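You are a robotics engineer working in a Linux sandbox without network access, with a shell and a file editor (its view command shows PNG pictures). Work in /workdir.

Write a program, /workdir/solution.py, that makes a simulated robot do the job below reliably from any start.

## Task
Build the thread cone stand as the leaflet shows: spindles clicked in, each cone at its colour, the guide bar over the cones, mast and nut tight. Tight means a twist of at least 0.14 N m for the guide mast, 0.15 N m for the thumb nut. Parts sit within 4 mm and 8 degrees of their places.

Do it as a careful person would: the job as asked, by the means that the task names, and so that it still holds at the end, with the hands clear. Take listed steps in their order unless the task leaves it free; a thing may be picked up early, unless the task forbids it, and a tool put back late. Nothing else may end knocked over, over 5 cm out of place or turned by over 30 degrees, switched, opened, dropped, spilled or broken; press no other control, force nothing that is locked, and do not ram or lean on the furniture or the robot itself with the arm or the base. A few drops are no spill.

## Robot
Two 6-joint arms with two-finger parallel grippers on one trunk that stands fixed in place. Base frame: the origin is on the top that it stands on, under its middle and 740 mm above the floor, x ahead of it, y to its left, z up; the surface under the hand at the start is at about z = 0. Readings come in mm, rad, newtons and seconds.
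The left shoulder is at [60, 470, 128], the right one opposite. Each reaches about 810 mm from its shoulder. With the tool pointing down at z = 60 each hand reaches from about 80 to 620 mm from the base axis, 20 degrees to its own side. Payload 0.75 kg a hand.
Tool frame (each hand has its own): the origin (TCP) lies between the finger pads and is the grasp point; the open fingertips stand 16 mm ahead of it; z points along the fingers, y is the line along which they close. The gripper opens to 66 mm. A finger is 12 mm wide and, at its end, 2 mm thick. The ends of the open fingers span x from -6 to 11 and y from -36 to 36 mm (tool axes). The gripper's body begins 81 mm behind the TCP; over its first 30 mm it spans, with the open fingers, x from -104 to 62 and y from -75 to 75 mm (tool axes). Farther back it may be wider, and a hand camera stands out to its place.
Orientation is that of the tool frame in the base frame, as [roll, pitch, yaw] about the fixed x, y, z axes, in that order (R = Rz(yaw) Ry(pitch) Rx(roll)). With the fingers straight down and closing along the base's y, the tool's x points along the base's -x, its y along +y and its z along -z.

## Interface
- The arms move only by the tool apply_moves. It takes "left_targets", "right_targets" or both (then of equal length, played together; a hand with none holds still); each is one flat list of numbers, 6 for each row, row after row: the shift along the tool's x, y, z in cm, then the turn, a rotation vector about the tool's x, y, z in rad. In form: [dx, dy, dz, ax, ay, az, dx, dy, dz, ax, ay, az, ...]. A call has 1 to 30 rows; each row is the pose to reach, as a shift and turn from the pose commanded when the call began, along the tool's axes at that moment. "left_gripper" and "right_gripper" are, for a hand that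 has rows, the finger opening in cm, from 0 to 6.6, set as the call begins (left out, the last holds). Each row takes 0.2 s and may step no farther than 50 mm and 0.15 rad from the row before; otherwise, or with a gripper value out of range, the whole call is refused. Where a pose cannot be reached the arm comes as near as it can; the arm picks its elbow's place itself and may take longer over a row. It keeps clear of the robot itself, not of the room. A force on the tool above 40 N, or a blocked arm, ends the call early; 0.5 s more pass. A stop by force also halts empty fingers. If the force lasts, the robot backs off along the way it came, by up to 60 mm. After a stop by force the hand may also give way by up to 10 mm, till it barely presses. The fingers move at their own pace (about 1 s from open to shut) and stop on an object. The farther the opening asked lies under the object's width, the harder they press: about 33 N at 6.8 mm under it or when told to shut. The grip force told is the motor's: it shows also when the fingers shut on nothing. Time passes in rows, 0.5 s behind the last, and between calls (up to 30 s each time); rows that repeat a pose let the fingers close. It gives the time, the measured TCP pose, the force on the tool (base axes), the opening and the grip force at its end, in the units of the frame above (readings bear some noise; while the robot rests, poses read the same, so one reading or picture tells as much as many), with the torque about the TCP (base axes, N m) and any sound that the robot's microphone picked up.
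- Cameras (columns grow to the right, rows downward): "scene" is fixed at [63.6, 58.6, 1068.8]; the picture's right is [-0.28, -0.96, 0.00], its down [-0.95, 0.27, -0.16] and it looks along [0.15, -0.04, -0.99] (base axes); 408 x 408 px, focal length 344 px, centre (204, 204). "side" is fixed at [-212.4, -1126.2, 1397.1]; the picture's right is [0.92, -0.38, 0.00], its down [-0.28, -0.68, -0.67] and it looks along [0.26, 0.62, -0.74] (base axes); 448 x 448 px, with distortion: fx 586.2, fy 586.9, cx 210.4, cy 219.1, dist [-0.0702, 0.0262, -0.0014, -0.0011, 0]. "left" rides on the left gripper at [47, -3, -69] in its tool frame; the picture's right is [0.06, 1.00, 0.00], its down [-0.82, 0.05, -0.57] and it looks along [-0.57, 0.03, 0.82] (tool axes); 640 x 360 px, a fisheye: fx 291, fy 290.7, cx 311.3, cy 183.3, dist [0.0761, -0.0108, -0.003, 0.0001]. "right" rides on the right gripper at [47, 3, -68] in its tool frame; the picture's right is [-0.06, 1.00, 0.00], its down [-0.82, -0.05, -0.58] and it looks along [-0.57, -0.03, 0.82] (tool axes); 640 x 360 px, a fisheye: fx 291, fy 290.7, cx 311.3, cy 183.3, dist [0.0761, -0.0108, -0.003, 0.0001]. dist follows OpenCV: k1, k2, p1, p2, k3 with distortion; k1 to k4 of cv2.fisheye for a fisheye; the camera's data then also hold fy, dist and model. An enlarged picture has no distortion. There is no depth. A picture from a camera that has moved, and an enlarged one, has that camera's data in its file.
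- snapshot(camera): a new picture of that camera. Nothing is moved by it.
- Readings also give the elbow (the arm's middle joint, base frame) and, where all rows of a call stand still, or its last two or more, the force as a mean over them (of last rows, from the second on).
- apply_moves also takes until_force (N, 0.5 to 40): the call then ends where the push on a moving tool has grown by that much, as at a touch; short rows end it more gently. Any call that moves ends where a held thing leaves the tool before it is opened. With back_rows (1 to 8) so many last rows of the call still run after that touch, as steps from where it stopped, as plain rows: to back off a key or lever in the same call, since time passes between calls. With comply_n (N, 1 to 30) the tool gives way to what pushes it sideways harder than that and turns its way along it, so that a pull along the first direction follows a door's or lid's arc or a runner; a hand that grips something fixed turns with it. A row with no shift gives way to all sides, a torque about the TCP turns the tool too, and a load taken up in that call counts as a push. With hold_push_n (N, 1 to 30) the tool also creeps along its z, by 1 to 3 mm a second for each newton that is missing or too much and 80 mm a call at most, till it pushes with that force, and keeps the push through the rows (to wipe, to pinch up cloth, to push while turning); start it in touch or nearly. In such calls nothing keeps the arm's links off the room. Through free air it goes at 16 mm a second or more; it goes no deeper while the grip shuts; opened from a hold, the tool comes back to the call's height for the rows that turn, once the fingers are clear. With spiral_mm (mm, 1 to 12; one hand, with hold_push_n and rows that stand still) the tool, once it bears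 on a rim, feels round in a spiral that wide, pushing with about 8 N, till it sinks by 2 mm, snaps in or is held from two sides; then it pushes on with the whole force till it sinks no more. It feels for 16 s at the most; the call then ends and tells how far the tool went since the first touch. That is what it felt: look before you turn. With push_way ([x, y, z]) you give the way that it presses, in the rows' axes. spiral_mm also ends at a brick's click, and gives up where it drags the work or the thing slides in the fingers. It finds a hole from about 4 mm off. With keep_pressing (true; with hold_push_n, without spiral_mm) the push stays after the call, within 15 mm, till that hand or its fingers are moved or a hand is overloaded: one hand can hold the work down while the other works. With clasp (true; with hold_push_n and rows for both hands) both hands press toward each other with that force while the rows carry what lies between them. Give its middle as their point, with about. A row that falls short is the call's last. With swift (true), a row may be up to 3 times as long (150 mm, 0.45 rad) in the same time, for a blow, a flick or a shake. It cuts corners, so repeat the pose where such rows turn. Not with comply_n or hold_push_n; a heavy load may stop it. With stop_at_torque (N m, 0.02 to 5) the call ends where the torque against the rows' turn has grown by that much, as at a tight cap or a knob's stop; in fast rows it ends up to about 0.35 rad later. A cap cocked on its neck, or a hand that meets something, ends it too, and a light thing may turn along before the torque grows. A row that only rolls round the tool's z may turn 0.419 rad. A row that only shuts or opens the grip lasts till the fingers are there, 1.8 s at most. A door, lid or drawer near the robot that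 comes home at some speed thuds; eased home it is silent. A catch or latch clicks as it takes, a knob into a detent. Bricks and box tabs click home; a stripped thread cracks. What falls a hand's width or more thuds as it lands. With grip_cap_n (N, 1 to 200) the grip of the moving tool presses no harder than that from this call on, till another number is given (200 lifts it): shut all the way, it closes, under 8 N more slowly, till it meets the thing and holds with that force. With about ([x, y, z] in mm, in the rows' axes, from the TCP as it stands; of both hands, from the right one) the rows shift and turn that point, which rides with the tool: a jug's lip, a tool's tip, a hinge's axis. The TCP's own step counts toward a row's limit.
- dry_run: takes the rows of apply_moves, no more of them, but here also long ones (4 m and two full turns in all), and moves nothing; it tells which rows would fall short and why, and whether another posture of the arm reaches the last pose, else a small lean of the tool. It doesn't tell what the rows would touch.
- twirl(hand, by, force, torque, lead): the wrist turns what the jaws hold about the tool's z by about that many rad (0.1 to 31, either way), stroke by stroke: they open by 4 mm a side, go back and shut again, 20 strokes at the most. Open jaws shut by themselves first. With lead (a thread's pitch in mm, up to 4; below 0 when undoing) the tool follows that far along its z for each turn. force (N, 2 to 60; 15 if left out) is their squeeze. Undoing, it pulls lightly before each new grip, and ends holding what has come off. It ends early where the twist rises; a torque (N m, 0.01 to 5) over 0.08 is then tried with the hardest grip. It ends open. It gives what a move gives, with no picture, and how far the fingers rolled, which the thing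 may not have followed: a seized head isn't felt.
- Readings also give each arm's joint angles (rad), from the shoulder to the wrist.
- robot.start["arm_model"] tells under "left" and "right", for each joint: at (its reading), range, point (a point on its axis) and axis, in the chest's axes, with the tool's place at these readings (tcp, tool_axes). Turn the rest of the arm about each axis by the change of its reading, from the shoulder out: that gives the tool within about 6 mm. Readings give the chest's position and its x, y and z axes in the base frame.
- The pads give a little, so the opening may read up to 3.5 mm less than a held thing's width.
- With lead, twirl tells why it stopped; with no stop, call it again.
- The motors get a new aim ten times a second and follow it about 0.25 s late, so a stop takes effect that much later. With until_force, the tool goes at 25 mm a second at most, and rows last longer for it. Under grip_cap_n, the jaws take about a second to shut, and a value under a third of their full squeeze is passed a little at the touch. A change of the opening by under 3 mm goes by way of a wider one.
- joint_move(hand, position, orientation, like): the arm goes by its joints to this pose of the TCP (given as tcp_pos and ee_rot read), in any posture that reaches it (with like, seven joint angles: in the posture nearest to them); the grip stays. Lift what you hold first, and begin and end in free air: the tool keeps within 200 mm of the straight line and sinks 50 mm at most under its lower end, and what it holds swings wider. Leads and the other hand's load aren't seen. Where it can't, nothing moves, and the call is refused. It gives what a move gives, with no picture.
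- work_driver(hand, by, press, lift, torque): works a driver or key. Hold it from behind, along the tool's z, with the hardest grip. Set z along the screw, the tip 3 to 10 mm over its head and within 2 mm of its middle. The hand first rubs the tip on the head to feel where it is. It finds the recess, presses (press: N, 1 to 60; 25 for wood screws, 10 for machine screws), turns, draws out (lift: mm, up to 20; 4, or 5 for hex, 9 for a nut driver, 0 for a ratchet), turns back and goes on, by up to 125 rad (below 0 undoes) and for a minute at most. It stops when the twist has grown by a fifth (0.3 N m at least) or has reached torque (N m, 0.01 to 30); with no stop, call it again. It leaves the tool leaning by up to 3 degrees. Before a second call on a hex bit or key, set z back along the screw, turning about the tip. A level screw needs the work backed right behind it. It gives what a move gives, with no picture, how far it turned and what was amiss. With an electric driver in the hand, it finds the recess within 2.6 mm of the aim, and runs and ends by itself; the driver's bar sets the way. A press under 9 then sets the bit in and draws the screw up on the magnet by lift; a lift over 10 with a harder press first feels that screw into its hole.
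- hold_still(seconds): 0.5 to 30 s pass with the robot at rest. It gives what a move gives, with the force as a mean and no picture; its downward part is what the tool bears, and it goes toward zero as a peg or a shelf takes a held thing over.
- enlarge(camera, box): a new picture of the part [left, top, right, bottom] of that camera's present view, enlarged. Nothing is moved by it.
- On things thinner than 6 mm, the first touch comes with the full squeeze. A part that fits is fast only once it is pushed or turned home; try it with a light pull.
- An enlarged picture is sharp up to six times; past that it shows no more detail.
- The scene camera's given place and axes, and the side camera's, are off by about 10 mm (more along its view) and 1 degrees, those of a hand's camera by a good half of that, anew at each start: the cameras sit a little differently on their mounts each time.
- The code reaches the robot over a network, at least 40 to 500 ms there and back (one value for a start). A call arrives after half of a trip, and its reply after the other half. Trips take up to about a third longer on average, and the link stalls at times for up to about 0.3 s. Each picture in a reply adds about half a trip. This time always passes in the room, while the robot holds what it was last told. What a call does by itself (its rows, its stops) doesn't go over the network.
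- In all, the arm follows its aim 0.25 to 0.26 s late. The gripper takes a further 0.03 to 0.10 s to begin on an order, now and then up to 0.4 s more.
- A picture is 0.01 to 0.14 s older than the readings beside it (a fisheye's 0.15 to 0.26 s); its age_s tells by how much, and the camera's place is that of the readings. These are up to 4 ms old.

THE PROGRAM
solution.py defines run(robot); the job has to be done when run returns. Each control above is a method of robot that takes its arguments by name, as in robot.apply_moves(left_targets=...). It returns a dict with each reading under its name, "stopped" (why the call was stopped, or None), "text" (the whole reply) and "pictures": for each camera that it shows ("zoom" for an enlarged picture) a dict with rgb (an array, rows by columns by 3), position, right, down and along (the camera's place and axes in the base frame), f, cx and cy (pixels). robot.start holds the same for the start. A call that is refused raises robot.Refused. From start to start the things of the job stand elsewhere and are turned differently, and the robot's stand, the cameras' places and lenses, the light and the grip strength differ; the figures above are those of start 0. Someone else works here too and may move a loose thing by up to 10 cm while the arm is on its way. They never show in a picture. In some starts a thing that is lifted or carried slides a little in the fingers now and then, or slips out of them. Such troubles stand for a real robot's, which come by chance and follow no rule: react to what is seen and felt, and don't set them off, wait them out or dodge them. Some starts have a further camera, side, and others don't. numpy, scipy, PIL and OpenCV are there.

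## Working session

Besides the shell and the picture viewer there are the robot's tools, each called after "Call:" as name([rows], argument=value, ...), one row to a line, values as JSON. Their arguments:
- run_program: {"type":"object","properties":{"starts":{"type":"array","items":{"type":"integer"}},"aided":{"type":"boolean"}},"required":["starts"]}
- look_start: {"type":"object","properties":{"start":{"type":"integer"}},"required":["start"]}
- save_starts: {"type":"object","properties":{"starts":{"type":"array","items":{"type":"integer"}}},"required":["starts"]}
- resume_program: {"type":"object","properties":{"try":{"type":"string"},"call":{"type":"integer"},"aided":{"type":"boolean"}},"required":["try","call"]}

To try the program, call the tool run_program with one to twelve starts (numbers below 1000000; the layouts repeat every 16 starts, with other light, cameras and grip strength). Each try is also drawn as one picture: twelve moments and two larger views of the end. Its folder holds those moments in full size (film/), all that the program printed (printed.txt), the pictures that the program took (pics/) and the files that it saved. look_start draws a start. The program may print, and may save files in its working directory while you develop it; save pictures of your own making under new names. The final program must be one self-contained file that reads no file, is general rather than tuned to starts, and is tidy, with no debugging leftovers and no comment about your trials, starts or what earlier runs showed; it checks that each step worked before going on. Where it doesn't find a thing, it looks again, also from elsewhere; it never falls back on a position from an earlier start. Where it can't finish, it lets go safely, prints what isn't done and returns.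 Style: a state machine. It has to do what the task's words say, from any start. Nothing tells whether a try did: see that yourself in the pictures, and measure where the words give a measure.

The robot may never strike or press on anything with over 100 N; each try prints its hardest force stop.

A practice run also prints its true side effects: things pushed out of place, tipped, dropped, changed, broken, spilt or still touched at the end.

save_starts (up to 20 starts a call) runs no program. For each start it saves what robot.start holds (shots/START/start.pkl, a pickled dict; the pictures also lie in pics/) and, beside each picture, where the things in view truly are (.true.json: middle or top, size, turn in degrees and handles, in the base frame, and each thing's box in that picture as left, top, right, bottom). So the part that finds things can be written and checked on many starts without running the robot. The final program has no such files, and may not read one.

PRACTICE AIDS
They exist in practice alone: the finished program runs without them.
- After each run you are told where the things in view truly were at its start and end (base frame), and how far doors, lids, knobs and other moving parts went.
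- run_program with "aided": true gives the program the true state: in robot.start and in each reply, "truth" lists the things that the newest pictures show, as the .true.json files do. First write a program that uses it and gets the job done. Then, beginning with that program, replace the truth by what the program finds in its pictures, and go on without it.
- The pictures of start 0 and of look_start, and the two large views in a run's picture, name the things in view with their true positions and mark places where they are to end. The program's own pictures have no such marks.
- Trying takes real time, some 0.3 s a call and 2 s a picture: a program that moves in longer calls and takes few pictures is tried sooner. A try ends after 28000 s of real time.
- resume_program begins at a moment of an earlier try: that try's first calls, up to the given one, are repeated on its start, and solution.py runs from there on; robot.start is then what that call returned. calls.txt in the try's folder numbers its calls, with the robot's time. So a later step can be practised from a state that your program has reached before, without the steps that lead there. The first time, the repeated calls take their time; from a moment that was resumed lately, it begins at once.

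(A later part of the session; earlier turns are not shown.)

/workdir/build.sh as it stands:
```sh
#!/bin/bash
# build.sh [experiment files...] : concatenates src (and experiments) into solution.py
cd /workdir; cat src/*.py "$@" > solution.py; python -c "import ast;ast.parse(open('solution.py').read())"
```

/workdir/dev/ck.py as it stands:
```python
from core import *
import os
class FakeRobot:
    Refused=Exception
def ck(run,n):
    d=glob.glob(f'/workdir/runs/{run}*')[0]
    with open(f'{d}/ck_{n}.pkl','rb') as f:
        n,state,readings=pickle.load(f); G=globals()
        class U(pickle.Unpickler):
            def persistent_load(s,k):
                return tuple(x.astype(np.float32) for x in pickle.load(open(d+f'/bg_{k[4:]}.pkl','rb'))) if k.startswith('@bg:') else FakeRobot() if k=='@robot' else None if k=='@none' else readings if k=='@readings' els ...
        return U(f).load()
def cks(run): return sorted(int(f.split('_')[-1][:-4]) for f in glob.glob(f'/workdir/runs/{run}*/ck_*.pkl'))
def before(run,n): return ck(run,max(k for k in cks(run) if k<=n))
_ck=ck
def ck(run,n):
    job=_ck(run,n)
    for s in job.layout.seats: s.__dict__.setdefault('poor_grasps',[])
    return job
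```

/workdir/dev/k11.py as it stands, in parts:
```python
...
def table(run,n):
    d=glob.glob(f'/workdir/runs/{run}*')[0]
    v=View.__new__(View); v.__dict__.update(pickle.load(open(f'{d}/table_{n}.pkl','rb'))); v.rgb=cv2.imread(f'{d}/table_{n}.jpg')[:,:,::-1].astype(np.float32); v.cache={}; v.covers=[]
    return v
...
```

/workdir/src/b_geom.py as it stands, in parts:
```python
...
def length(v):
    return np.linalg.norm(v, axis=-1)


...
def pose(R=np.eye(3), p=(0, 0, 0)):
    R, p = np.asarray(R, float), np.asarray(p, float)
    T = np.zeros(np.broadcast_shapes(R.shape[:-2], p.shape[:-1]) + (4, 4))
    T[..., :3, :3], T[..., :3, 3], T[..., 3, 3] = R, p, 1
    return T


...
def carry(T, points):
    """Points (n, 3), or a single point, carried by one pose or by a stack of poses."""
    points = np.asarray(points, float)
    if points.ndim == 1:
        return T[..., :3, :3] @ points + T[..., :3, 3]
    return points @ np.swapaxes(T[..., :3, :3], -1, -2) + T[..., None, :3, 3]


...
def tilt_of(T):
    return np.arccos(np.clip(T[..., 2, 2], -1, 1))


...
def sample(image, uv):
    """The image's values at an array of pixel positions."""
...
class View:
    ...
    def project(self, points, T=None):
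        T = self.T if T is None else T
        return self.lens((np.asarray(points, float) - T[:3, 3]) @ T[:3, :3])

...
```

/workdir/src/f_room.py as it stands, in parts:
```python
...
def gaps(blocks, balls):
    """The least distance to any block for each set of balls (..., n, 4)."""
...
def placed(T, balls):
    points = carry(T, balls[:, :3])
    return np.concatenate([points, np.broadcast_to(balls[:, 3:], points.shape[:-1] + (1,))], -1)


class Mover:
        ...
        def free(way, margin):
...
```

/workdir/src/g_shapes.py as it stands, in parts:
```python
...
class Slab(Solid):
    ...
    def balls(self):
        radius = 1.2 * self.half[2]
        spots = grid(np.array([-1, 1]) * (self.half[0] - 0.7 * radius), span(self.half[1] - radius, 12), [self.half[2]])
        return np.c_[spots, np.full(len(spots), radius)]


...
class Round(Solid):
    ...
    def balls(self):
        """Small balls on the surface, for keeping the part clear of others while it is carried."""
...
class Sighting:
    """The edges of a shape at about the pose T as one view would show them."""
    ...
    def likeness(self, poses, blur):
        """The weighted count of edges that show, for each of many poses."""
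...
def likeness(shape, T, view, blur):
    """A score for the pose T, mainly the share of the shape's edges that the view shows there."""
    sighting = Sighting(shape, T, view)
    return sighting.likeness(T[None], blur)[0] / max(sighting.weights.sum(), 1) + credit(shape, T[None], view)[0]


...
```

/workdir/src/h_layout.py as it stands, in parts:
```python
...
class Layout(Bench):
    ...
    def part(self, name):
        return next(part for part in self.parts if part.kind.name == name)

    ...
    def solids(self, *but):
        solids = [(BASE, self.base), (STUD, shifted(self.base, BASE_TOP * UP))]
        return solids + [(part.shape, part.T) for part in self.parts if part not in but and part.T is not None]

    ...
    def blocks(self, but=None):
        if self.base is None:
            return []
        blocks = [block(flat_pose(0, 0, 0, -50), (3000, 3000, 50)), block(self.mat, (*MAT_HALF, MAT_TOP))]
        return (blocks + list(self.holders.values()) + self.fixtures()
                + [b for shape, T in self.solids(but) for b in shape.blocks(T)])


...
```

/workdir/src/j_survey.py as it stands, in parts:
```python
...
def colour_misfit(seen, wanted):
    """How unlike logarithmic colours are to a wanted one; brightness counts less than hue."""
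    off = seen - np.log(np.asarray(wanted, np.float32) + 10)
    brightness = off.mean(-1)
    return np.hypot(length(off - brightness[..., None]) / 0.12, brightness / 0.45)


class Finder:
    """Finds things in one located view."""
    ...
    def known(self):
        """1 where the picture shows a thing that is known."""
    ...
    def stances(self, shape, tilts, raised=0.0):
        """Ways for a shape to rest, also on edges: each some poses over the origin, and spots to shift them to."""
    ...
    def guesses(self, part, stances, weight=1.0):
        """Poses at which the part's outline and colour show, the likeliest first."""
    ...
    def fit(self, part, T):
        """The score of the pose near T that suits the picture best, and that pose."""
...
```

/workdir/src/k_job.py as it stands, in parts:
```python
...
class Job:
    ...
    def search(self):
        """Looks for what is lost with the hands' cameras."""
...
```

```bash
cd /workdir; python - <<'EOF'
import glob,re,numpy as np
rows=[]
for f in sorted(glob.glob('runs/0[34][01]_*/notes.txt')):
    g=None; free=[]; out=[]
    for l in open(f):
        m=re.search(r'\]\s+shut ([\d.]+) ([\d.]+)',l)
        if m: w,g=float(m[1]),float(m[2])
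        m=re.search(r'stroke ([\d.]+) (.*)',l)
        if m:
            p=float(m[1]); t=re.search(r'tw (-?[\d.]+)',m[2]); seq=[float(x) for x in re.findall(r':(-?[\d.]+)',m[2])]
            if p==0 and t: free.append(float(t[1]))
            if p>0: out.append(f"{'M' if w<25 else 'N'} {p:.2f} (n{len(seq)} last4 {np.mean(seq[-4:]):.2f} free {np.mean(free) if free else 0:.2f})"); free=[]
    rows.append((g,f.split('/')[1],out))
for g,n,o in sorted(rows): print(g,n,*o)
EOF
```

```text
19.9 041_start107 M 0.24 (n12 last4 0.22 free 0.05) N 0.27 (n12 last4 0.26 free 0.05) N 0.21 (n12 last4 0.18 free 0.00)
20.8 030_start56 M 0.28 (n12 last4 0.18 free 0.04) N 0.24 (n12 last4 0.22 free 0.04)
20.9 040_start109 M 0.25 (n12 last4 0.23 free 0.05) N 0.22 (n12 last4 0.14 free 0.03)
21.0 031_start62 M 0.27 (n12 last4 0.19 free 0.03) N 0.27 (n12 last4 0.27 free 0.04)
21.1 040_start94 M 0.27 (n12 last4 0.22 free 0.05) N 0.31 (n12 last4 0.30 free 0.04)
21.3 040_start101 M 0.27 (n12 last4 0.25 free 0.03) N 0.31 (n8 last4 0.31 free 0.03)
21.7 031_start72 M 0.30 (n12 last4 0.21 free 0.06) N 0.30 (n12 last4 0.28 free 0.04)
26.1 030_start53 M 0.30 (n12 last4 0.25 free 0.04) N 0.34 (n6 last4 0.32 free 0.04)
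26.2 030_start60 M 0.29 (n12 last4 0.28 free 0.06) N 0.32 (n8 last4 0.32 free 0.03)
26.9 030_start65 M 0.29 (n12 last4 0.28 free 0.06) N 0.30 (n12 last4 0.26 free 0.04)
28.0 031_start71 M 0.28 (n12 last4 0.20 free 0.04) N 0.36 (n12 last4 0.33 free 0.04)
28.5 030_start51 M 0.31 (n10 last4 0.30 free 0.01) N 0.32 (n8 last4 0.31 free 0.05)
29.8 040_start102 M 0.27 (n12 last4 0.21 free 0.06) N 0.29 (n12 last4 0.21 free 0.05)
30.3 041_start103 M 0.29 (n12 last4 0.24 free 0.03) N 0.33 (n10 last4 0.31 free 0.03)
30.6 031_start69 M 0.34 (n10 last4 0.31 free 0.04) N 0.34 (n10 last4 0.32 free 0.04)
30.6 041_start104 M 0.31 (n12 last4 0.21 free 0.04) N 0.35 (n11 last4 0.33 free 0.04)
30.9 041_start105 M 0.31 (n7 last4 0.30 free 0.02) N 0.33 (n7 last4 0.30 free 0.05)
31.0 041_start108 M 0.31 (n11 last4 0.31 free 0.04) N 0.31 (n12 last4 0.25 free 0.05)
32.2 041_start116 M 0.32 (n6 last4 0.30 free 0.03) N 0.32 (n6 last4 0.28 free 0.04)
32.3 030_start52 M 0.30 (n12 last4 0.20 free 0.04) N 0.32 (n6 last4 0.30 free 0.03)
32.3 041_start115 M 0.33 (n9 last4 0.31 free 0.04) N 0.33 (n7 last4 0.30 free 0.03)
32.5 030_start63 M 0.32 (n7 last4 0.30 free 0.04) N 0.35 (n6 last4 0.32 free 0.03)
32.6 031_start73 M 0.30 (n12 last4 0.21 free 0.02) N 0.32 (n7 last4 0.30 free 0.05)
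32.7 030_start61 M 0.33 (n5 last4 0.31 free 0.04) N 0.35 (n7 last4 0.33 free 0.05)
32.7 031_start66 M 0.34 (n9 last4 0.33 free 0.07) N 0.34 (n7 last4 0.32 free 0.05)
32.7 040_start98 M 0.32 (n9 last4 0.30 free 0.06) N 0.32 (n7 last4 0.30 free 0.05)
32.8 031_start67 M 0.31 (n7 last4 0.30 free 0.04) N 0.34 (n7 last4 0.32 free 0.04)
32.8 040_start99 M 0.32 (n9 last4 0.31 free 0.03) N 0.32 (n6 last4 0.31 free 0.03)
32.8 041_start106 M 0.31 (n9 last4 0.30 free 0.07) N 0.32 (n11 last4 0.29 free 0.04)
32.9 031_start70 M 0.30 (n12 last4 0.22 free 0.04) N 0.29 (n12 last4 0.28 free 0.05)
33.0 040_start97 M 0.32 (n10 last4 0.30 free 0.05) N 0.32 (n7 last4 0.30 free 0.05)
33.0 041_start114 M 0.33 (n8 last4 0.32 free 0.03) N 0.32 (n6 last4 0.30 free 0.04)
33.1 040_start95 M 0.34 (n7 last4 0.32 free 0.04) N 0.33 (n8 last4 0.32 free 0.05)
33.2 030_start64 M 0.29 (n12 last4 0.28 free 0.04) N 0.31 (n7 last4 0.30 free 0.03)
33.2 031_start59 M 0.33 (n7 last4 0.32 free 0.04) N 0.34 (n8 last4 0.33 free 0.04)
33.2 040_start100 M 0.34 (n7 last4 0.32 free 0.04) N 0.32 (n7 last4 0.30 free 0.05)
33.2 041_start110 M 0.29 (n12 last4 0.21 free 0.04) N 0.32 (n7 last4 0.31 free 0.05)
33.3 040_start96 M 0.27 (n12 last4 0.27 free 0.05) N 0.31 (n6 last4 0.30 free 0.05)
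33.4 031_start68 M 0.31 (n9 last4 0.30 free 0.04) N 0.32 (n5 last4 0.30 free 0.05)
33.5 030_start57 M 0.32 (n11 last4 0.30 free 0.03) N 0.32 (n8 last4 0.30 free 0.04)
```

```bash
cd /workdir; cat > dev/yq.py <<'EOF'
def run(robot):
    def show(r):
        print({k: r[k] for k in ('left_tcp_pos','left_wrist_force','left_width','left_finger_force','left_joint angles')})
    show(robot.start)
    r=robot.snapshot(camera='left')
    for c in ('left','scene'):
        for t in robot.snapshot(camera=c).get('truth',[]):
            if 'mast' in t['name'] or 'base' in t['name']: print(c,{k:v for k,v in t.items() if k in('name','centre','tilt','yaw')})
EOF
./build.sh dev/yq.py; grep -n "def send" -A32 src/c_arm.py
```

```text
264:    def send(self, commands, grip=None, rest=1, **options):
265-        """Plays joint commands as rows, in as many calls as that takes. False if it was stopped."""
266-        rows = []
267-        for aim in commands:
268-            last = rows[-1] if rows else self.command
269-            step = difference(self.linkage.forward(aim)[0], self.linkage.forward(last)[0])
270-            pieces = int(max(length(step[:3]) / 44, length(step[3:]) / (0.135 if (aim - last)[:5].any() else 0.4))) + 1
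271-            rows += [last + (aim - last) * (i + 1) / pieces for i in range(pieces)]
272-        rows += [rows[-1] if rows else self.command] * rest
273-        for first in range(0, len(rows), 30):
274-            batch = np.array(rows[first:first + 30])
275-            steps = inverse(self.linkage.forward(self.command)[0]) @ self.linkage.forward(batch)[0]
276-            targets = {f"{self.side}_targets": np.c_[steps[:, :3, 3] / 10, turn_vector(steps[:, :3, :3])].ravel().tolist()}
277-            if (batch != self.command).any():
278-                self.vet(batch, targets)
279-            arguments = {**targets, **options}
280-            if grip is not None and first == 0:
281-                arguments[f"{self.side}_gripper"] = float(np.clip(grip / 10, 0, 6.6))
282-            reply = self.link.call("apply_moves", **arguments)
283-            self.command = batch[-1]
284-            if reply["stopped"]:
285-                self.forget_command()
286-                return False
287-        return True
288-
289-    def follow(self, path, grip=None, free=True, **options):
290-        """Runs through postures (as read). In free air, what is left over at the end teaches the lag."""
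291-        at = self.q
292-        commands, command, heading = [], self.command, np.zeros(6, int)
293-        for q in path:
294-            moves = np.abs(q - at) > 0.0018
295-            heading = np.where(moves, np.sign(q - at), heading).astype(int)
296-            at = np.where(moves | (heading * (q - at) > 0), q, at)
```

Call:
resume_program(try="041_start107", call=68, aided=true)

```text
start 107: the program ran to its end; ended at 163 s after 3 calls; force stops 0; side effects: cs mast is still touched; picture: runs/042_start107/film.png
truly, at the start (base frame, mm): cone adapter middle [99.0, 319.0, 17.0], turned 137.0 degrees; cone adapter middle [162.0, -21.0, 26.0], turned -19.0 degrees; cone adapter middle [410.0, 151.0, 26.0], turned 117.0 degrees; cone adapter middle [162.0, 97.0, 26.0], turned -62.0 degrees; overlocker cone middle [215.0, -450.0, 50.0], turned -74.0 degrees; overlocker cone middle [309.0, -400.0, 50.0], turned 169.0 degrees; overlocker cone middle [173.0, -293.0, 50.0], turned 25.0 degrees; overlocker cone middle [317.0, -285.0, 50.0], turned -83.0 degrees; thread guide bar middle [405.0, -100.0, 24.0], turned -90.0 degrees; steel spindle middle [210.0, 262.0, 53.0], turned -90.0 degrees; steel spindle middle [210.0, 217.0, 53.0], turned -90.0 degrees; steel spindle middle [210.0, 172.0, 53.0], turned -90.0 degrees; steel spindle middle [210.0, 127.0, 53.0], turned -90.0 degrees; guide mast middle [390.0, 100.0, 93.0], turned -90.0 degrees; thumb nut middle [356.0, -173.0, 17.0], turned -21.0 degrees; cone stand kit board middle [305.0, -90.0, 15.0], turned -90.0 degrees
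truly, at the end (base frame, mm): cone adapter middle [99.0, 319.0, 17.0], turned 137.0 degrees; cone adapter middle [162.0, -21.0, 26.0], turned -19.0 degrees; cone adapter middle [410.0, 151.0, 26.0], turned 117.0 degrees; cone adapter middle [162.0, 97.0, 26.0], turned -62.0 degrees; overlocker cone middle [215.0, -450.0, 50.0], turned -74.0 degrees; overlocker cone middle [309.0, -400.0, 50.0], turned 169.0 degrees; overlocker cone middle [173.0, -293.0, 50.0], turned 25.0 degrees; overlocker cone middle [317.0, -285.0, 50.0], turned -83.0 degrees; thread guide bar middle [405.0, -100.0, 24.0], turned -90.0 degrees; steel spindle middle [210.0, 262.0, 53.0], turned -90.0 degrees; steel spindle middle [210.0, 217.0, 53.0], turned -90.0 degrees; steel spindle middle [210.0, 172.0, 53.0], turned -90.0 degrees; steel spindle middle [210.0, 127.0, 53.0], turned -90.0 degrees; guide mast middle [270.0, -92.0, 125.0], turned -117.0 degrees; thumb nut middle [356.0, -173.0, 17.0], turned -21.0 degrees; cone stand base middle [270.0, -90.0, 23.0], turned -90.0 degrees
{'left_tcp_pos': [269.6, -87.9, 193.1], 'left_wrist_force': [-4.6, 7.8, -5.8], 'left_width': 23.2, 'left_finger_force': 19.6, 'left_joint angles': [1.189, 0.511, 0.0, 1.038, 0.079, 1.084, -0.044]}
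left {'name': 'guide mast', 'centre': [270.0, -92.0, 125.0], 'yaw': -117.0, 'tilt': 1}
left {'name': 'cone stand base', 'centre': [270.0, -90.0, 23.0], 'yaw': -90.0, 'tilt': 0}
scene {'name': 'guide mast', 'centre': [270.0, -92.0, 125.0], 'yaw': -117.0, 'tilt': 1}
scene {'name': 'cone stand base', 'centre': [270.0, -90.0, 23.0], 'yaw': -90.0, 'tilt': 0}
```

Call:
resume_program(try="041_start107", call=69, aided=true)

```text
start 107: the program ran to its end; ended at 165 s after 3 calls; force stops 1, the hardest at 40 N; side effects: cs mast is still touched; picture: runs/043_start107/film.png
truly, at the start (base frame, mm): cone adapter middle [99.0, 319.0, 17.0], turned 137.0 degrees; cone adapter middle [162.0, -21.0, 26.0], turned -19.0 degrees; cone adapter middle [410.0, 151.0, 26.0], turned 117.0 degrees; cone adapter middle [162.0, 97.0, 26.0], turned -62.0 degrees; overlocker cone middle [215.0, -450.0, 50.0], turned -74.0 degrees; overlocker cone middle [309.0, -400.0, 50.0], turned 169.0 degrees; overlocker cone middle [173.0, -293.0, 50.0], turned 25.0 degrees; overlocker cone middle [317.0, -285.0, 50.0], turned -83.0 degrees; thread guide bar middle [405.0, -100.0, 24.0], turned -90.0 degrees; steel spindle middle [210.0, 262.0, 53.0], turned -90.0 degrees; steel spindle middle [210.0, 217.0, 53.0], turned -90.0 degrees; steel spindle middle [210.0, 172.0, 53.0], turned -90.0 degrees; steel spindle middle [210.0, 127.0, 53.0], turned -90.0 degrees; guide mast middle [390.0, 100.0, 93.0], turned -90.0 degrees; thumb nut middle [356.0, -173.0, 17.0], turned -21.0 degrees; cone stand kit board middle [305.0, -90.0, 15.0], turned -90.0 degrees
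truly, at the end (base frame, mm): cone adapter middle [99.0, 319.0, 17.0], turned 137.0 degrees; cone adapter middle [162.0, -21.0, 26.0], turned -19.0 degrees; cone adapter middle [410.0, 151.0, 26.0], turned 117.0 degrees; cone adapter middle [162.0, 97.0, 26.0], turned -62.0 degrees; overlocker cone middle [215.0, -450.0, 50.0], turned -74.0 degrees; overlocker cone middle [309.0, -400.0, 50.0], turned 169.0 degrees; overlocker cone middle [173.0, -293.0, 50.0], turned 25.0 degrees; overlocker cone middle [317.0, -285.0, 50.0], turned -83.0 degrees; thread guide bar middle [405.0, -100.0, 24.0], turned -90.0 degrees; steel spindle middle [210.0, 262.0, 53.0], turned -90.0 degrees; steel spindle middle [210.0, 217.0, 53.0], turned -90.0 degrees; steel spindle middle [210.0, 172.0, 53.0], turned -90.0 degrees; steel spindle middle [210.0, 127.0, 53.0], turned -90.0 degrees; guide mast middle [270.0, -90.0, 114.0], turned -116.0 degrees; thumb nut middle [356.0, -173.0, 17.0], turned -21.0 degrees; cone stand base middle [270.0, -90.0, 23.0], turned -90.0 degrees
{'left_tcp_pos': [270.0, -88.2, 182.3], 'left_wrist_force': [-2.9, 4.2, -4.3], 'left_width': 23.5, 'left_finger_force': 19.6, 'left_joint angles': [1.189, 0.529, 0.0, 1.037, 0.075, 1.089, -0.044]}
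left {'name': 'guide mast', 'centre': [270.0, -90.0, 114.0], 'yaw': -116.0, 'tilt': 0}
left {'name': 'cone stand base', 'centre': [270.0, -90.0, 23.0], 'yaw': -90.0, 'tilt': 0}
scene {'name': 'guide mast', 'centre': [270.0, -90.0, 114.0], 'yaw': -116.0, 'tilt': 0}
scene {'name': 'cone stand base', 'centre': [270.0, -90.0, 23.0], 'yaw': -90.0, 'tilt': 0}
```

```bash
cd /workdir; for r in 041_start116 040_start96; do echo == $r; grep -n "cream\|SURVEY\|SEARCH\|TROUBLE" runs/$r/notes.txt | cut -c1-190 | head -40; done; sed -n '/^class Surveyor/,$p' src/j_survey.py
```

```text
== 041_start116
2:[4] SURVEY t=10 real 4 
5:[17]   stock 18s lost cream cone | amber cone:[ 349.6 -242.1  10.4],0 red cone:[ 267.6 -200.6  8.3],0 black cone:[ 336.5 -164.   7.9],1 rack:[249.8 346.1  9.5],1 bar:[440.8 50.2 21.4],0 ma
7:[24]   stock 11s lost cream cone |
21:[50] SEARCH t=137 real 187 
23:[53]   stock 4s lost cream cone |
25:[56]   stock 3s lost cream cone |
27:[59]   stock 3s lost cream cone |
29:[61]   stock 3s lost cream cone |
31:[63]   stock 3s lost cream cone |
33:[66]   stock 4s lost cream cone |
35:[69]   stock 3s lost cream cone |
37:[72]   stock 3s lost cream cone |
39:[74]   stock 4s lost cream cone |
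41:[76]   stock 3s lost cream cone |
50:[85] TROUBLE the mast does not show in the fingers
311:[533] TROUBLE no part for the cream cone at +118 mm is to be found
313:[535] SURVEY t=1126 real 1012 
318:[549]     try cream cone 0.73 [ 107.  -308.5    0.2] 0
319:[549]   stock 5s lost | cream cone:[ 107. -308.5  0.2],0
322:[549] PICK t=1132 real 1035 right cream cone -> None h=56 lean=15
333:[574] PICK t=1192 real 1070 left cream cone -> cream cone at +118 mm h=56 lean=15
== 040_start96
2:[5] SURVEY t=14 real 6 
5:[15]   stock 18s lost cream cone | amber cone:[ 347. -418.   9.3],0 red cone:[ 211.3 -268.5  8.4],0 black cone:[ 324.7 -289.   8.6],1 rack:[251.7 238.5  8.8],0 bar:[439.2 -59.1 21.5],0 mas
7:[22]   stock 4s lost cream cone |
21:[48] SEARCH t=116 real 173 
23:[52]   stock 5s lost cream cone |
25:[55]   stock 5s lost cream cone |
27:[57]   stock 5s lost cream cone |
29:[59]   stock 5s lost cream cone |
31:[61]   stock 4s lost cream cone |
33:[64]   stock 4s lost cream cone |
35:[66]   stock 6s lost cream cone |
37:[68]   stock 3s lost cream cone |
39:[70]   stock 3s lost cream cone |
41:[72]   stock 4s lost cream cone |
179:[310] TROUBLE the adapter is not where it was
181:[313] SURVEY t=657 real 627 
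192:[327]     try cream cone 0.32 [ 164.5 -442.3   23. ] 89
194:[327]   stock 5s lost cream cone | adapter:[376.7 182.2  9.6],1
206:[334]   stock 5s lost cream cone |
208:[334] SEARCH t=672 real 658 
214:[336]   stock 4s lost cream cone |
219:[339]   stock 4s lost cream cone |
224:[342]   stock 3s lost cream cone |
230:[344]   stock 4s lost cream cone |
235:[346]   stock 4s lost cream cone |
242:[349]   stock 3s lost cream cone |
248:[351]   stock 5s lost cream cone |
253:[353]     try cream cone 0.35 [ 194.3 -449.7   31.9] 104
254:[353]     try cream cone 0.34 [ 192.8 -446.9   25.7] 97
255:[353]     try cream cone 0.32 [ 177.2 -516.4   20.6] 88
256:[353]   stock 4s lost cream cone |
263:[355]   stock 4s lost cream cone |
267:[357]   stock 5s lost cream cone |
386:[564] TROUBLE no part for the cream cone at +118 mm is to be found
388:[567] SURVEY t=1124 real 1066 
393:[580]     try cream cone 0.70 [ 183.1 -479.4   -0.4] 0
394:[580]   stock 4s lost | cream cone:[ 183.1 -479.4  -0.4],0
397:[580] PICK t=1133 real 1080 right cream cone -> cream cone at +118 mm h=56 lean=30
class Surveyor:
    """Keeps the layout up to date from pictures of the table."""

    DOUBT = np.diag(np.r_[[15.0] * 3, [0.02] * 3] ** 2)

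    def __init__(self, layout):
        self.layout = layout
        self.cameras, self.backgrounds = {}, {}

    def anchor(self, view, doubt):
        """Finds base and mat for the first time, and reads the labels. False if they do not show."""
        layout, told = self.layout, view.T
        score, layout.base = layout.search_base(view, flat_pose(300, 0, 0), 200, span(np.pi, 0.04))
        if score > 0.6 and layout.fit_marks(view, np.sqrt(np.diag(doubt))):
            layout.fit_edges(view, doubt)
            layout.mat = layout.search_mat(view)[1]
            _, base, on_base, on_mat = layout.fit_edges(view, doubt, 4.0, (7, 7, 4, 2.5))
            if on_base > 25 and on_mat > 100:
                back = pose(about(2, difference(told, view.T)[5]))
                back = shifted(back, (told[:3, 3] - carry(back, view.eye)) * [1, 1, 0])
                layout.base, layout.mat, view.T = back @ base, back @ layout.mat, back @ view.T
                self.read_labels(Finder(layout, view))
                return True
        layout.base = layout.mat = None
        return False

    def read_labels(self, finder):
        seen = np.array([finder.colour(carry(self.layout.base, grid(span(3, 3) - 38, span(12, 4) + y, [BASE_TOP])))
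                         for y in SEATS])
        order = linear_sum_assignment(np.array([colour_misfit(seen, colour) for colour in THREAD_COLOURS.values()]).T)[1]
        self.layout.list_seats({y: list(THREAD_COLOURS)[k] for y, k in zip(SEATS, order)})

    def follow_base(self, view):
        """Finds the base again, in a view whose pose is known."""
        layout = self.layout
        score, base = layout.search_base(view, layout.base, 120, span(0.8, 0.04))
        if score > 0.6 and BASE.apart(base, layout.base) > 8:
            layout.move_base(base)
        _, base, on_base, _ = layout.fit_edges(view, 0.01 * self.DOUBT, 3.0, (7, 7, 4, 2.5))
        if on_base > 25:
            layout.move_base(base)

    def survey(self, camera, view):
        """Takes in a fixed camera's picture."""
        layout = self.layout
        if camera in self.cameras:
            view.T = self.cameras[camera]
            self.follow_base(view)
        elif not (self.anchor(view, self.DOUBT) if layout.base is None else layout.locate(view, self.DOUBT) is not None):
            return
        self.cameras[camera] = view.T
        finder = Finder(layout, view)
        if camera in self.backgrounds:
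            finder.compare(*self.backgrounds[camera])
        self.take_stock(finder, camera in self.backgrounds)
        self.backgrounds.setdefault(camera, (finder.colours, finder.known()))
        if camera == "scene":
            layout.clutter = finder.clutter()

    def wanted(self):
        """The lost parts, in groups that look alike."""
        lost = self.layout.lost()
        return [[part for part in lost if str(part) == look] for look in dict.fromkeys(map(str, lost))]

    def places(self, parts):
        """Where parts may stand that are not on the table: in the rack or, once handled, on an open seat."""
        layout, kind, rack = self.layout, parts[0].kind, self.layout.part("rack").T
        places = [rack @ pose(p=(0, y, 4)) for y in RACK_HOLES] if kind.name == "spindle" and rack is not None else []
        seats = [seat for seat in layout.seats if seat.kind is kind and not seat.part and any(part.failures for part in parts)]
        return places + [layout.seat_pose(seat, kind.rest + kind.thread) for seat in seats]

    def take_stock(self, finder, may_have_fallen):
        """Checks the loose parts in view, and looks for those that are lost or have gone."""
        layout, gone = self.layout, {}
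        for part in layout.parts:
            finder.view.covers = layout.solids(part)
            if part.T is not None and not part.seat and finder.shown(part.shape, part.T) > 0.6:
                score, T = finder.fit(part, part.T)
                if score < finder.EXPECTED or part.shape.apart(T, part.T) > 6:
                    gone[part], part.T = part.T, None
        for parts in self.wanted():
            finder.find(parts, self.places(parts), finder.EXPECTED)
            if any(part.T is None for part in parts):
                kind, raised = parts[0].kind, 0.0 if parts[0].failures else parts[0].kind.raised
                finder.find(parts, finder.guesses(parts[0], finder.stances(kind.shape, kind.usual, raised)))
        for parts in self.wanted() if may_have_fallen else ():
            kind = parts[0].kind
            finder.find(parts, finder.guesses(parts[0], finder.stances(kind.shape, kind.fallen), finder.news))
        for part, T in gone.items():
            if part.T is None:
                part.T = T
        layout.note_holders()
```

```bash
cd /workdir; sed -n '/^class Finder/,/^class Surveyor/p' src/j_survey.py; sed -n 76,91p dev/dj.py | cut -c1-330; cat dev/k11.py | head -30
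```

```text
class Finder:
    """Finds things in one located view."""

    SURE, EXPECTED = 0.45, 0.37

    def __init__(self, layout, view):
        self.layout, self.view = layout, view
        smooth = cv2.GaussianBlur(view.rgb, (0, 0), 1.0)
        self.colours = np.log(smooth * np.exp(np.log(BASE_COLOUR) - layout.base_colour(view)) + 10).astype(np.float32)
        self.scale = view.scale(view.on_level(view.size / 2, 0.0))
        small = cv2.resize(smooth, None, fx=0.25 / self.scale, fy=0.25 / self.scale,
                           interpolation=cv2.INTER_AREA).astype(np.uint8)
        ground = cv2.resize(cv2.medianBlur(small, 37), smooth.shape[1::-1]).astype(np.float32)
        self.odd = np.minimum(length(np.log(smooth + 20) - np.log(ground + 20)) / 0.25, 1)
        self.news = np.ones_like(self.odd)
        spots = grid(*(np.arange(*limits, 3) for limits in TABLE), [0])
        spots = spots[view.inside(view.project(spots), -20) & (unit(spots - view.eye) @ view.T[:3, 2] > 0.5)]
        self.spots = spots[gaps(layout.fixtures(), np.c_[spots + 10 * UP, np.full(len(spots), 3.0)][:, None]) > 0]

    def colour(self, points):
        return np.median(sample(self.colours, self.view.project(points)), -2)

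    def known(self):
        """1 where the picture shows a thing that is known."""
        known = np.zeros_like(self.odd)
        for shape, T in self.layout.solids():
            points = carry(T, shape.hull)
            if shape is not BASE and (carry(inverse(self.view.T), points)[:, 2] > 10).all():
                cv2.fillConvexPoly(known, cv2.convexHull(self.view.project(points).round().astype(np.int32)), 1)
        return known

    def compare(self, colours, known):
        """Marks as news what differs from an earlier picture, or was covered in it."""
        change = self.colours - colours
        change = length(change - cv2.blur(change, (151, 151))) / 0.1
        self.news = np.maximum(np.clip(change - 0.5, 0, 1), known).astype(np.float32)

    def ramps(self, shape):
        """Slopes at which a long shape may lie across the edge of the mat or of the base, each with its spots."""
        beside = self.layout.off_base(self.spots)
        yield MAT_TOP / shape.height, self.spots[np.abs(self.layout.off_mat(self.spots)) < shape.height / 2]
        for share in (0.85, 0.55):
            spots = self.spots[(beside > -3) & (beside < (share - 0.35) * shape.height)]
            yield (BASE_TOP - MAT_TOP) / (share * shape.height), spots + MAT_TOP * UP

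    def stances(self, shape, tilts, raised=0.0):
        """Ways for a shape to rest, also on edges: each some poses over the origin, and spots to shift them to."""
        local, beyond = carry(inverse(self.layout.mat), self.spots)[:, :2], self.layout.off_mat(self.spots)
        spots = self.spots + np.outer(self.layout.level(self.spots) + raised, UP)
        stances = []
        for tilt in np.radians(tilts):
            if 0 < tilt < 1:
                for azimuth in np.arange(4) * np.pi / 2:
                    outward = about(2, azimuth)[:2, 0]
                    at_edge = (np.abs(local @ outward - MAT_HALF @ np.abs(outward) - 7) < 12) & (beyond < 19)
                    stances.append(([shape.resting(0, 0, 0, azimuth + yaw_of(self.layout.mat), tilt)], self.spots[at_edge]))
            elif np.sin(tilt) < 0.1 and isinstance(shape, Round):
                stances.append(([shape.resting(0, 0, 0, 0, tilt)], spots[(beyond < 0) | (beyond > shape.radius_at(0.1) - 5)]))
            else:
                azimuths = np.linspace(0, 2 * np.pi, int(2 * np.pi * shape.reach / 10), endpoint=False)
                stances.append(([shape.resting(0, 0, 0, azimuth, tilt) for azimuth in azimuths], spots))
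                for slope, across in self.ramps(shape) if tilt and shape.height > 30 else ():
                    for side in (-1, 1):
                        stances.append(([shape.resting(0, 0, 0, azimuth, tilt + side * slope) for azimuth in azimuths], across))
        return stances

    def guesses(self, part, stances, weight=1.0):
        """Poses at which the part's outline and colour show, the likeliest first."""
        view, shape, evidence = self.view, part.shape, weight * self.odd * (1 - self.known())
        if part.colour:
            evidence *= np.clip(2 - colour_misfit(self.colours, part.colour), 0, 1).astype(np.float32)
        if shape is SPINDLE:
            evidence *= 0.4 + 0.6 * gleam(view, self.scale)
        size = int(np.clip(1.5 * shape.radius_at(0.1) * self.scale, 5, 40))
        nearby, filled, guesses = cv2.blur(evidence, (size, size)), [], []
        for poses, spots in stances:
            spots = spots[sample(nearby, view.project(spots + carry(poses[0], shape.middle))) > 0.12]
            filled += [(T, spots, sample(evidence, view.project(spots[:, None] + carry(T, shape.body))).mean(1)) for T in poses]
        least = max([0.2] + [0.35 * share.max(initial=0) for _, _, share in filled])
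        for T, spots, share in filled:
            kept = np.argsort(-share)[:min((share > least).sum(), 30000 // len(filled))]
            spots, share = spots[kept], share[kept]
            cell = np.unique(np.floor(spots[:, :2] / (0.2 * view.eye[2])), axis=0, return_inverse=True)[1].ravel()
            for k in np.unique(cell):
                poses = shifted(T, spots[cell == k])
                sighting = Sighting(shape, shifted(T, spots[cell == k].mean(0)), view, whole=True)
                merit = sighting.likeness(poses, 2.0) / max(sighting.weights.sum(), 1) + 0.15 * share[cell == k]
                for _ in range(4):
                    best = merit.argmax()
                    guesses.append((merit[best], poses[best]))
                    merit[length(poses[:, :3, 3] - poses[best, :3, 3]) < shape.radius] = -1
        poses = np.array([T for merit, T in sorted(guesses, key=lambda guess: -guess[0]) if merit > 0.3]).reshape(-1, 4, 4)[:300]
        return poses[gaps([b for other, T in self.layout.solids() for b in other.blocks(T)], placed(poses, shape.balls())) > -6.5]

    def shown(self, shape, T):
        """The share of a shape's edges that this view would show."""
        return Sighting(shape, T, self.view).weights.sum() / max(Sighting(shape, T, self.view, whole=True).weights.sum(), 1)

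    def fit(self, part, T):
        """The score of the pose near T that suits the picture best, and that pose."""
        shape = part.shape
        T, agreed = fit_shape(shape, T, shape.wobble(T, 2.5, 0.05), self.view, 300)
        score = (agreed + likeness(shape, T, self.view, 0.8)) / 2 * min(self.shown(shape, T) + 0.25, 1)
        if part.colour:
            score -= 0.2 * max(colour_misfit(self.colour(carry(T, shape.body)), part.colour) - 0.6, 0)
        misled = sum(kind is part.kind and shape.apart(T, other) < 15 for kind, other in self.layout.misled)
        return score - 0.04 * misled ** 2, T

    def find(self, parts, guesses, least=SURE):
        """Gives lost parts of one look the best of the guessed poses that are borne out."""
        shape, tried, fits = parts[0].shape, [], []
        self.view.covers = self.layout.solids()
        taken = [carry(part.T, shape.middle) for part in self.layout.parts if part.shape is shape and part.T is not None]
        for T in guesses:
            middle = carry(T, shape.middle)
            if sum(length(middle - other) < max(shape.radius, 15) for other in tried) < 3 and len(tried) < 4 + 4 * len(parts):
                tried.append(middle)
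                fits.append(self.fit(parts[0], T))
        for score, T in sorted(fits, key=lambda fit: -fit[0]):
            lost, middle = [part for part in parts if part.T is None], carry(T, shape.middle)
            if lost and score > least and all(length(middle - other) > 1.6 * shape.radius for other in taken):
                lost[0].T, lost[0].doubt = T, 3.0
                taken.append(middle)

    def clutter(self):
        """Posts that cover the big coloured things beside the mat."""
        x, y = (np.arange(low - 100, high + 100, 5) for low, high in TABLE)
        points = grid(x, y, [30])
        uv = self.view.project(points)
        hues = sample(self.colours, uv)
        hues -= hues.mean(1, keepdims=True)
        beyond = self.layout.off_mat(points)
        beside = self.view.inside(uv) & (beyond > 0) & (sample(self.known(), uv) < 0.5)
        coloured = beside & (length(hues - np.median(hues[beside & (beyond < 60)], 0)) > 0.3)
        coloured = cv2.morphologyEx(coloured.reshape(len(x), len(y)).astype(np.uint8), cv2.MORPH_CLOSE, np.ones((3, 3)))
        depth = 5 * cv2.distanceTransform(np.pad(coloured, 1), cv2.DIST_L2, 5)[1:-1, 1:-1].ravel()
        open_, posts = (depth > 31) & (beyond < 150), []
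        while open_.any() and len(posts) < 10:
            k = np.where(open_, depth - 0.1 * beyond, -np.inf).argmax()
            posts.append(post(*points[k, :2], depth[k] + 8, min(depth[k] + 10, 65)))
            open_ &= length(points - points[k]) > depth[k]
        return posts


class Surveyor:
_take=Surveyor.take_stock
def take_stock(self,finder,*a):
    L=self.layout; before={p:p.T for p in L.parts}; t=time.process_time(); _take(self,finder,*a); n=JOB.link.robot.n
    note('  stock %.0fs'%(time.process_time()-t),'lost',*map(str,L.lost()),'|',*[f"{p}:{p.T[:3,3]},{np.degrees(tilt_of(p.T)):.0f}".replace('  ',' ') for p in L.parts if p.T is not None and (before[p] is None or p.shape.apart(before[p],p.T)>5)])
    im=np.ascontiguousarray(finder.view.rgb[:,:,::-1].clip(0,255).astype(np.uint8)); cv2.imwrite(f'table_{n}.jpg',im,[cv2.IMWRITE_JPEG_QUALITY,97])
    pickle.dump({k:x for k,x in finder.view.__dict__.items() if k in('size','focal','centre','fisheye','told','T','hand')},open(f'table_{n}.pkl','wb'))
    for s,T in L.solids():
        for u in finder.view.project(carry(T,Sighting(s,T,finder.view,True).points)): cv2.circle(im,tuple(np.clip(u,-9,5000).round().astype(int).tolist()),0,(255,0,255),-1)
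    cv2.imwrite(f'stock_{n}.jpg',im)
Surveyor.take_stock=take_stock
_ffit=Finder.fit
def ffit(self,part,T):
    r=_ffit(self,part,T)
    if r[0]>.3 and JOB.troubles: note('    try',part,'%.2f'%r[0],r[1][:3,3],'%.0f'%np.degrees(tilt_of(r[1])))
    return r
Finder.fit=ffit
from ck import *
import time
def table(run,n):
    d=glob.glob(f'/workdir/runs/{run}*')[0]
    v=View.__new__(View); v.__dict__.update(pickle.load(open(f'{d}/table_{n}.pkl','rb'))); v.rgb=cv2.imread(f'{d}/table_{n}.jpg')[:,:,::-1].astype(np.float32); v.cache={}; v.covers=[]
    return v
def restock(run,n,camera='scene',verbose=True):
    j=before(run,n-1); v=table(run,n); L=j.layout; F=Finder(L,v)
    if camera: F.compare(*j.surveyor.backgrounds[camera])
    fit=Finder.fit; lost=L.lost(); tries=[]
    def ffit(part,T):
        r=fit(F,part,T)
        if part.T is None: tries.append((r[0],str(part),r[1][:3,3].round().tolist(),round(np.degrees(tilt_of(r[1])))))
        return r
    F.fit=ffit; t=time.time(); j.surveyor.take_stock(F,True)
    print(run,n,'%.1fs'%(time.time()-t),[(str(p),None if p.T is None else (carry(p.T,p.shape.middle).round().tolist(),round(np.degrees(tilt_of(p.T))))) for p in lost])
    if verbose:
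        for t in sorted(tries,reverse=True)[:4]: print('     %.2f'%t[0],*t[1:])
    return j,F
if __name__=='__main__':
    j,F=restock('032_start82',354)
    u=F.view.project(np.array([[144,-127,18.]]))[0].astype(int); s=np.s_[u[1]-50:u[1]+50,u[0]-50:u[0]+50]
    col=np.clip(2-colour_misfit(F.colours,KINDS['adapter'].colour),0,1)
    ims=[bgr(F.view.rgb[s])]+[bgr(np.dstack([x[s]*255]*3)) for x in (F.odd,F.news,col)]
    j,F=restock('032_start78',194)
    u=F.view.project(np.array([[294,-188,65.]]))[0].astype(int); s=np.s_[u[1]-50:u[1]+50,u[0]-50:u[0]+50]
    ims+=[bgr(F.view.rgb[s])]+[bgr(np.dstack([x[s]*255]*3)) for x in (F.odd,F.news)]
    montage(ims,7,size=(180,180))
```

```bash
cd /workdir; python - <<'EOF'
import cv2,numpy as np
ims=[cv2.imread(f'runs/{r}/stock_{n}.jpg') for r,n in (('041_start116',17),('041_start116',549),('040_start96',15),('040_start96',580))]
print([i.shape for i in ims])
ims=[cv2.resize(i,(760,int(i.shape[0]*760/i.shape[1])),interpolation=cv2.INTER_AREA) for i in ims]
H=max(i.shape[0] for i in ims); ims=[cv2.copyMakeBorder(i,0,H-i.shape[0],0,0,0) for i in ims]
cv2.imwrite('tmp/a.png',np.vstack([np.hstack(ims[:2]),np.hstack(ims[2:])]))
EOF
```

```text
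[(1455, 1455, 3), (1455, 1455, 3), (1180, 1180, 3), (1180, 1180, 3)]
```

View /workdir/tmp/a.png

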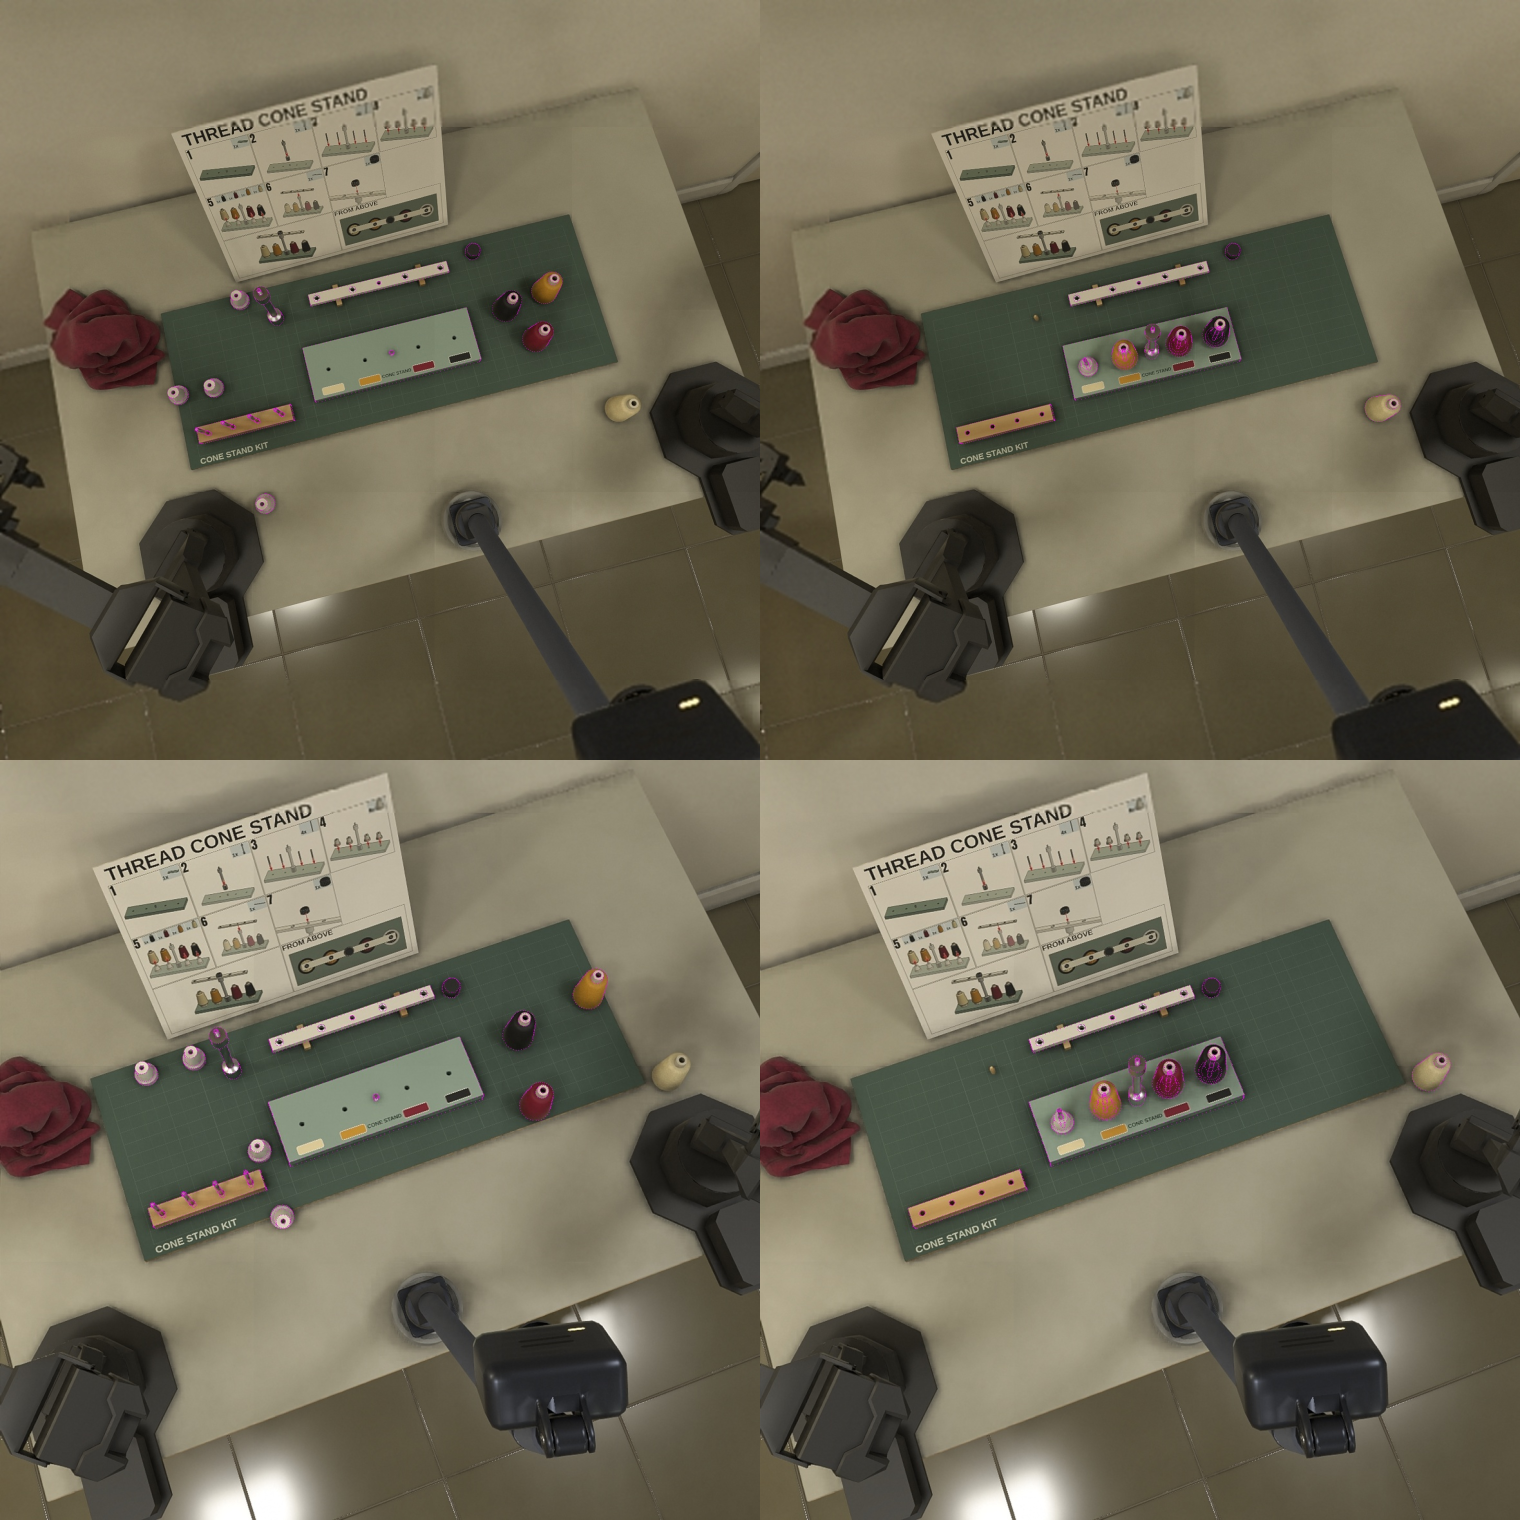

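```bash
cd /workdir/dev; cat > k23.py <<'EOF'
from k11 import *
for run,n,m,xy in (('041_start116',17,50,(107,-308.5)),('040_start96',15,48,(183,-479.4))):
    j=ck(run,m); v=table(run,n); L=j.layout; F=Finder(L,v); part=[p for p in L.parts if str(p)=='cream cone'][0]
    print(part.T, part.kind.usual, part.kind.raised)
    T=pose(p=(*xy,0)); print('fit at truth',F.fit(part,T)[0])
    st=F.stances(part.shape,part.kind.usual,part.kind.raised)
    print([(len(p),len(s),length(s[:,:2]-xy).min().round(1) if len(s) else None) for p,s in st])
    g=F.guesses(part,st); print(len(g),[(x[:3,3].round().tolist(),round(np.degrees(tilt_of(x)))) for x in g[:10]])
    ev=F.odd*(1-F.known()); col=np.clip(2-colour_misfit(F.colours,part.colour),0,1)
    uv=v.project(carry(T,part.shape.body)); print('odd',sample(ev,uv).mean(),'col',sample(col.astype(np.float32),uv).mean(), 'gap', gaps([b for o,TT in L.solids() for b in o.blocks(TT)],placed(T[None],part.shape.balls())))
    s=Sighting(part.shape,T,v,whole=True); print('like',s.likeness(T[None],2.0)/s.weights.sum())
EOF
OMP_NUM_THREADS=1 timeout 300 python k23.py
```

```text
None (0, 95.9) 0.0
fit at truth 0.7776929531902654
[(1, 70212, np.float64(0.5)), (29, 73260, np.float64(0.5)), (29, 18134, np.float64(42.0)), (29, 18134, np.float64(42.0)), (29, 4778, np.float64(207.8)), (29, 4778, np.float64(207.8)), (29, 1901, np.float64(242.5)), (29, 1901, np.float64(242.5))]
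129 [([164.0, 397.0, 0.0], 0), ([-51.0, -396.0, 24.0], 96), ([-55.0, -362.0, 0.0], 0), ([121.0, 384.0, 23.0], 90), ([161.0, 373.0, 0.0], 0), ([-63.0, -390.0, 24.0], 96), ([126.0, 391.0, 31.0], 102), ([-51.0, -372.0, 24.0], 96), ([125.0, 392.0, 23.0], 90), ([129.0, 395.0, 31.0], 102)]
odd 0.92251265 col 0.996428 gap [60.]
like [0.84]
None (0, 95.9) 0.0
fit at truth 0.7094627109964486
[(1, 67797, np.float64(1.1)), (29, 70827, np.float64(1.1)), (29, 18112, np.float64(1.1)), (29, 18112, np.float64(1.1)), (29, 4751, np.float64(242.1)), (29, 4751, np.float64(242.1)), (29, 1891, np.float64(270.3)), (29, 1891, np.float64(270.3))]
153 [([163.0, -443.0, 23.0], 90), ([149.0, -401.0, 0.0], 0), ([194.0, -511.0, 23.0], 90), ([196.0, -510.0, 23.0], 90), ([200.0, -504.0, 23.0], 90), ([197.0, -513.0, 31.0], 102), ([195.0, -525.0, 23.0], 90), ([144.0, -377.0, 31.0], 102), ([198.0, -512.0, 31.0], 102), ([186.0, -445.0, 31.0], 102)]
odd 0.93273485 col 1.0 gap [60.]
like [0.78]
```

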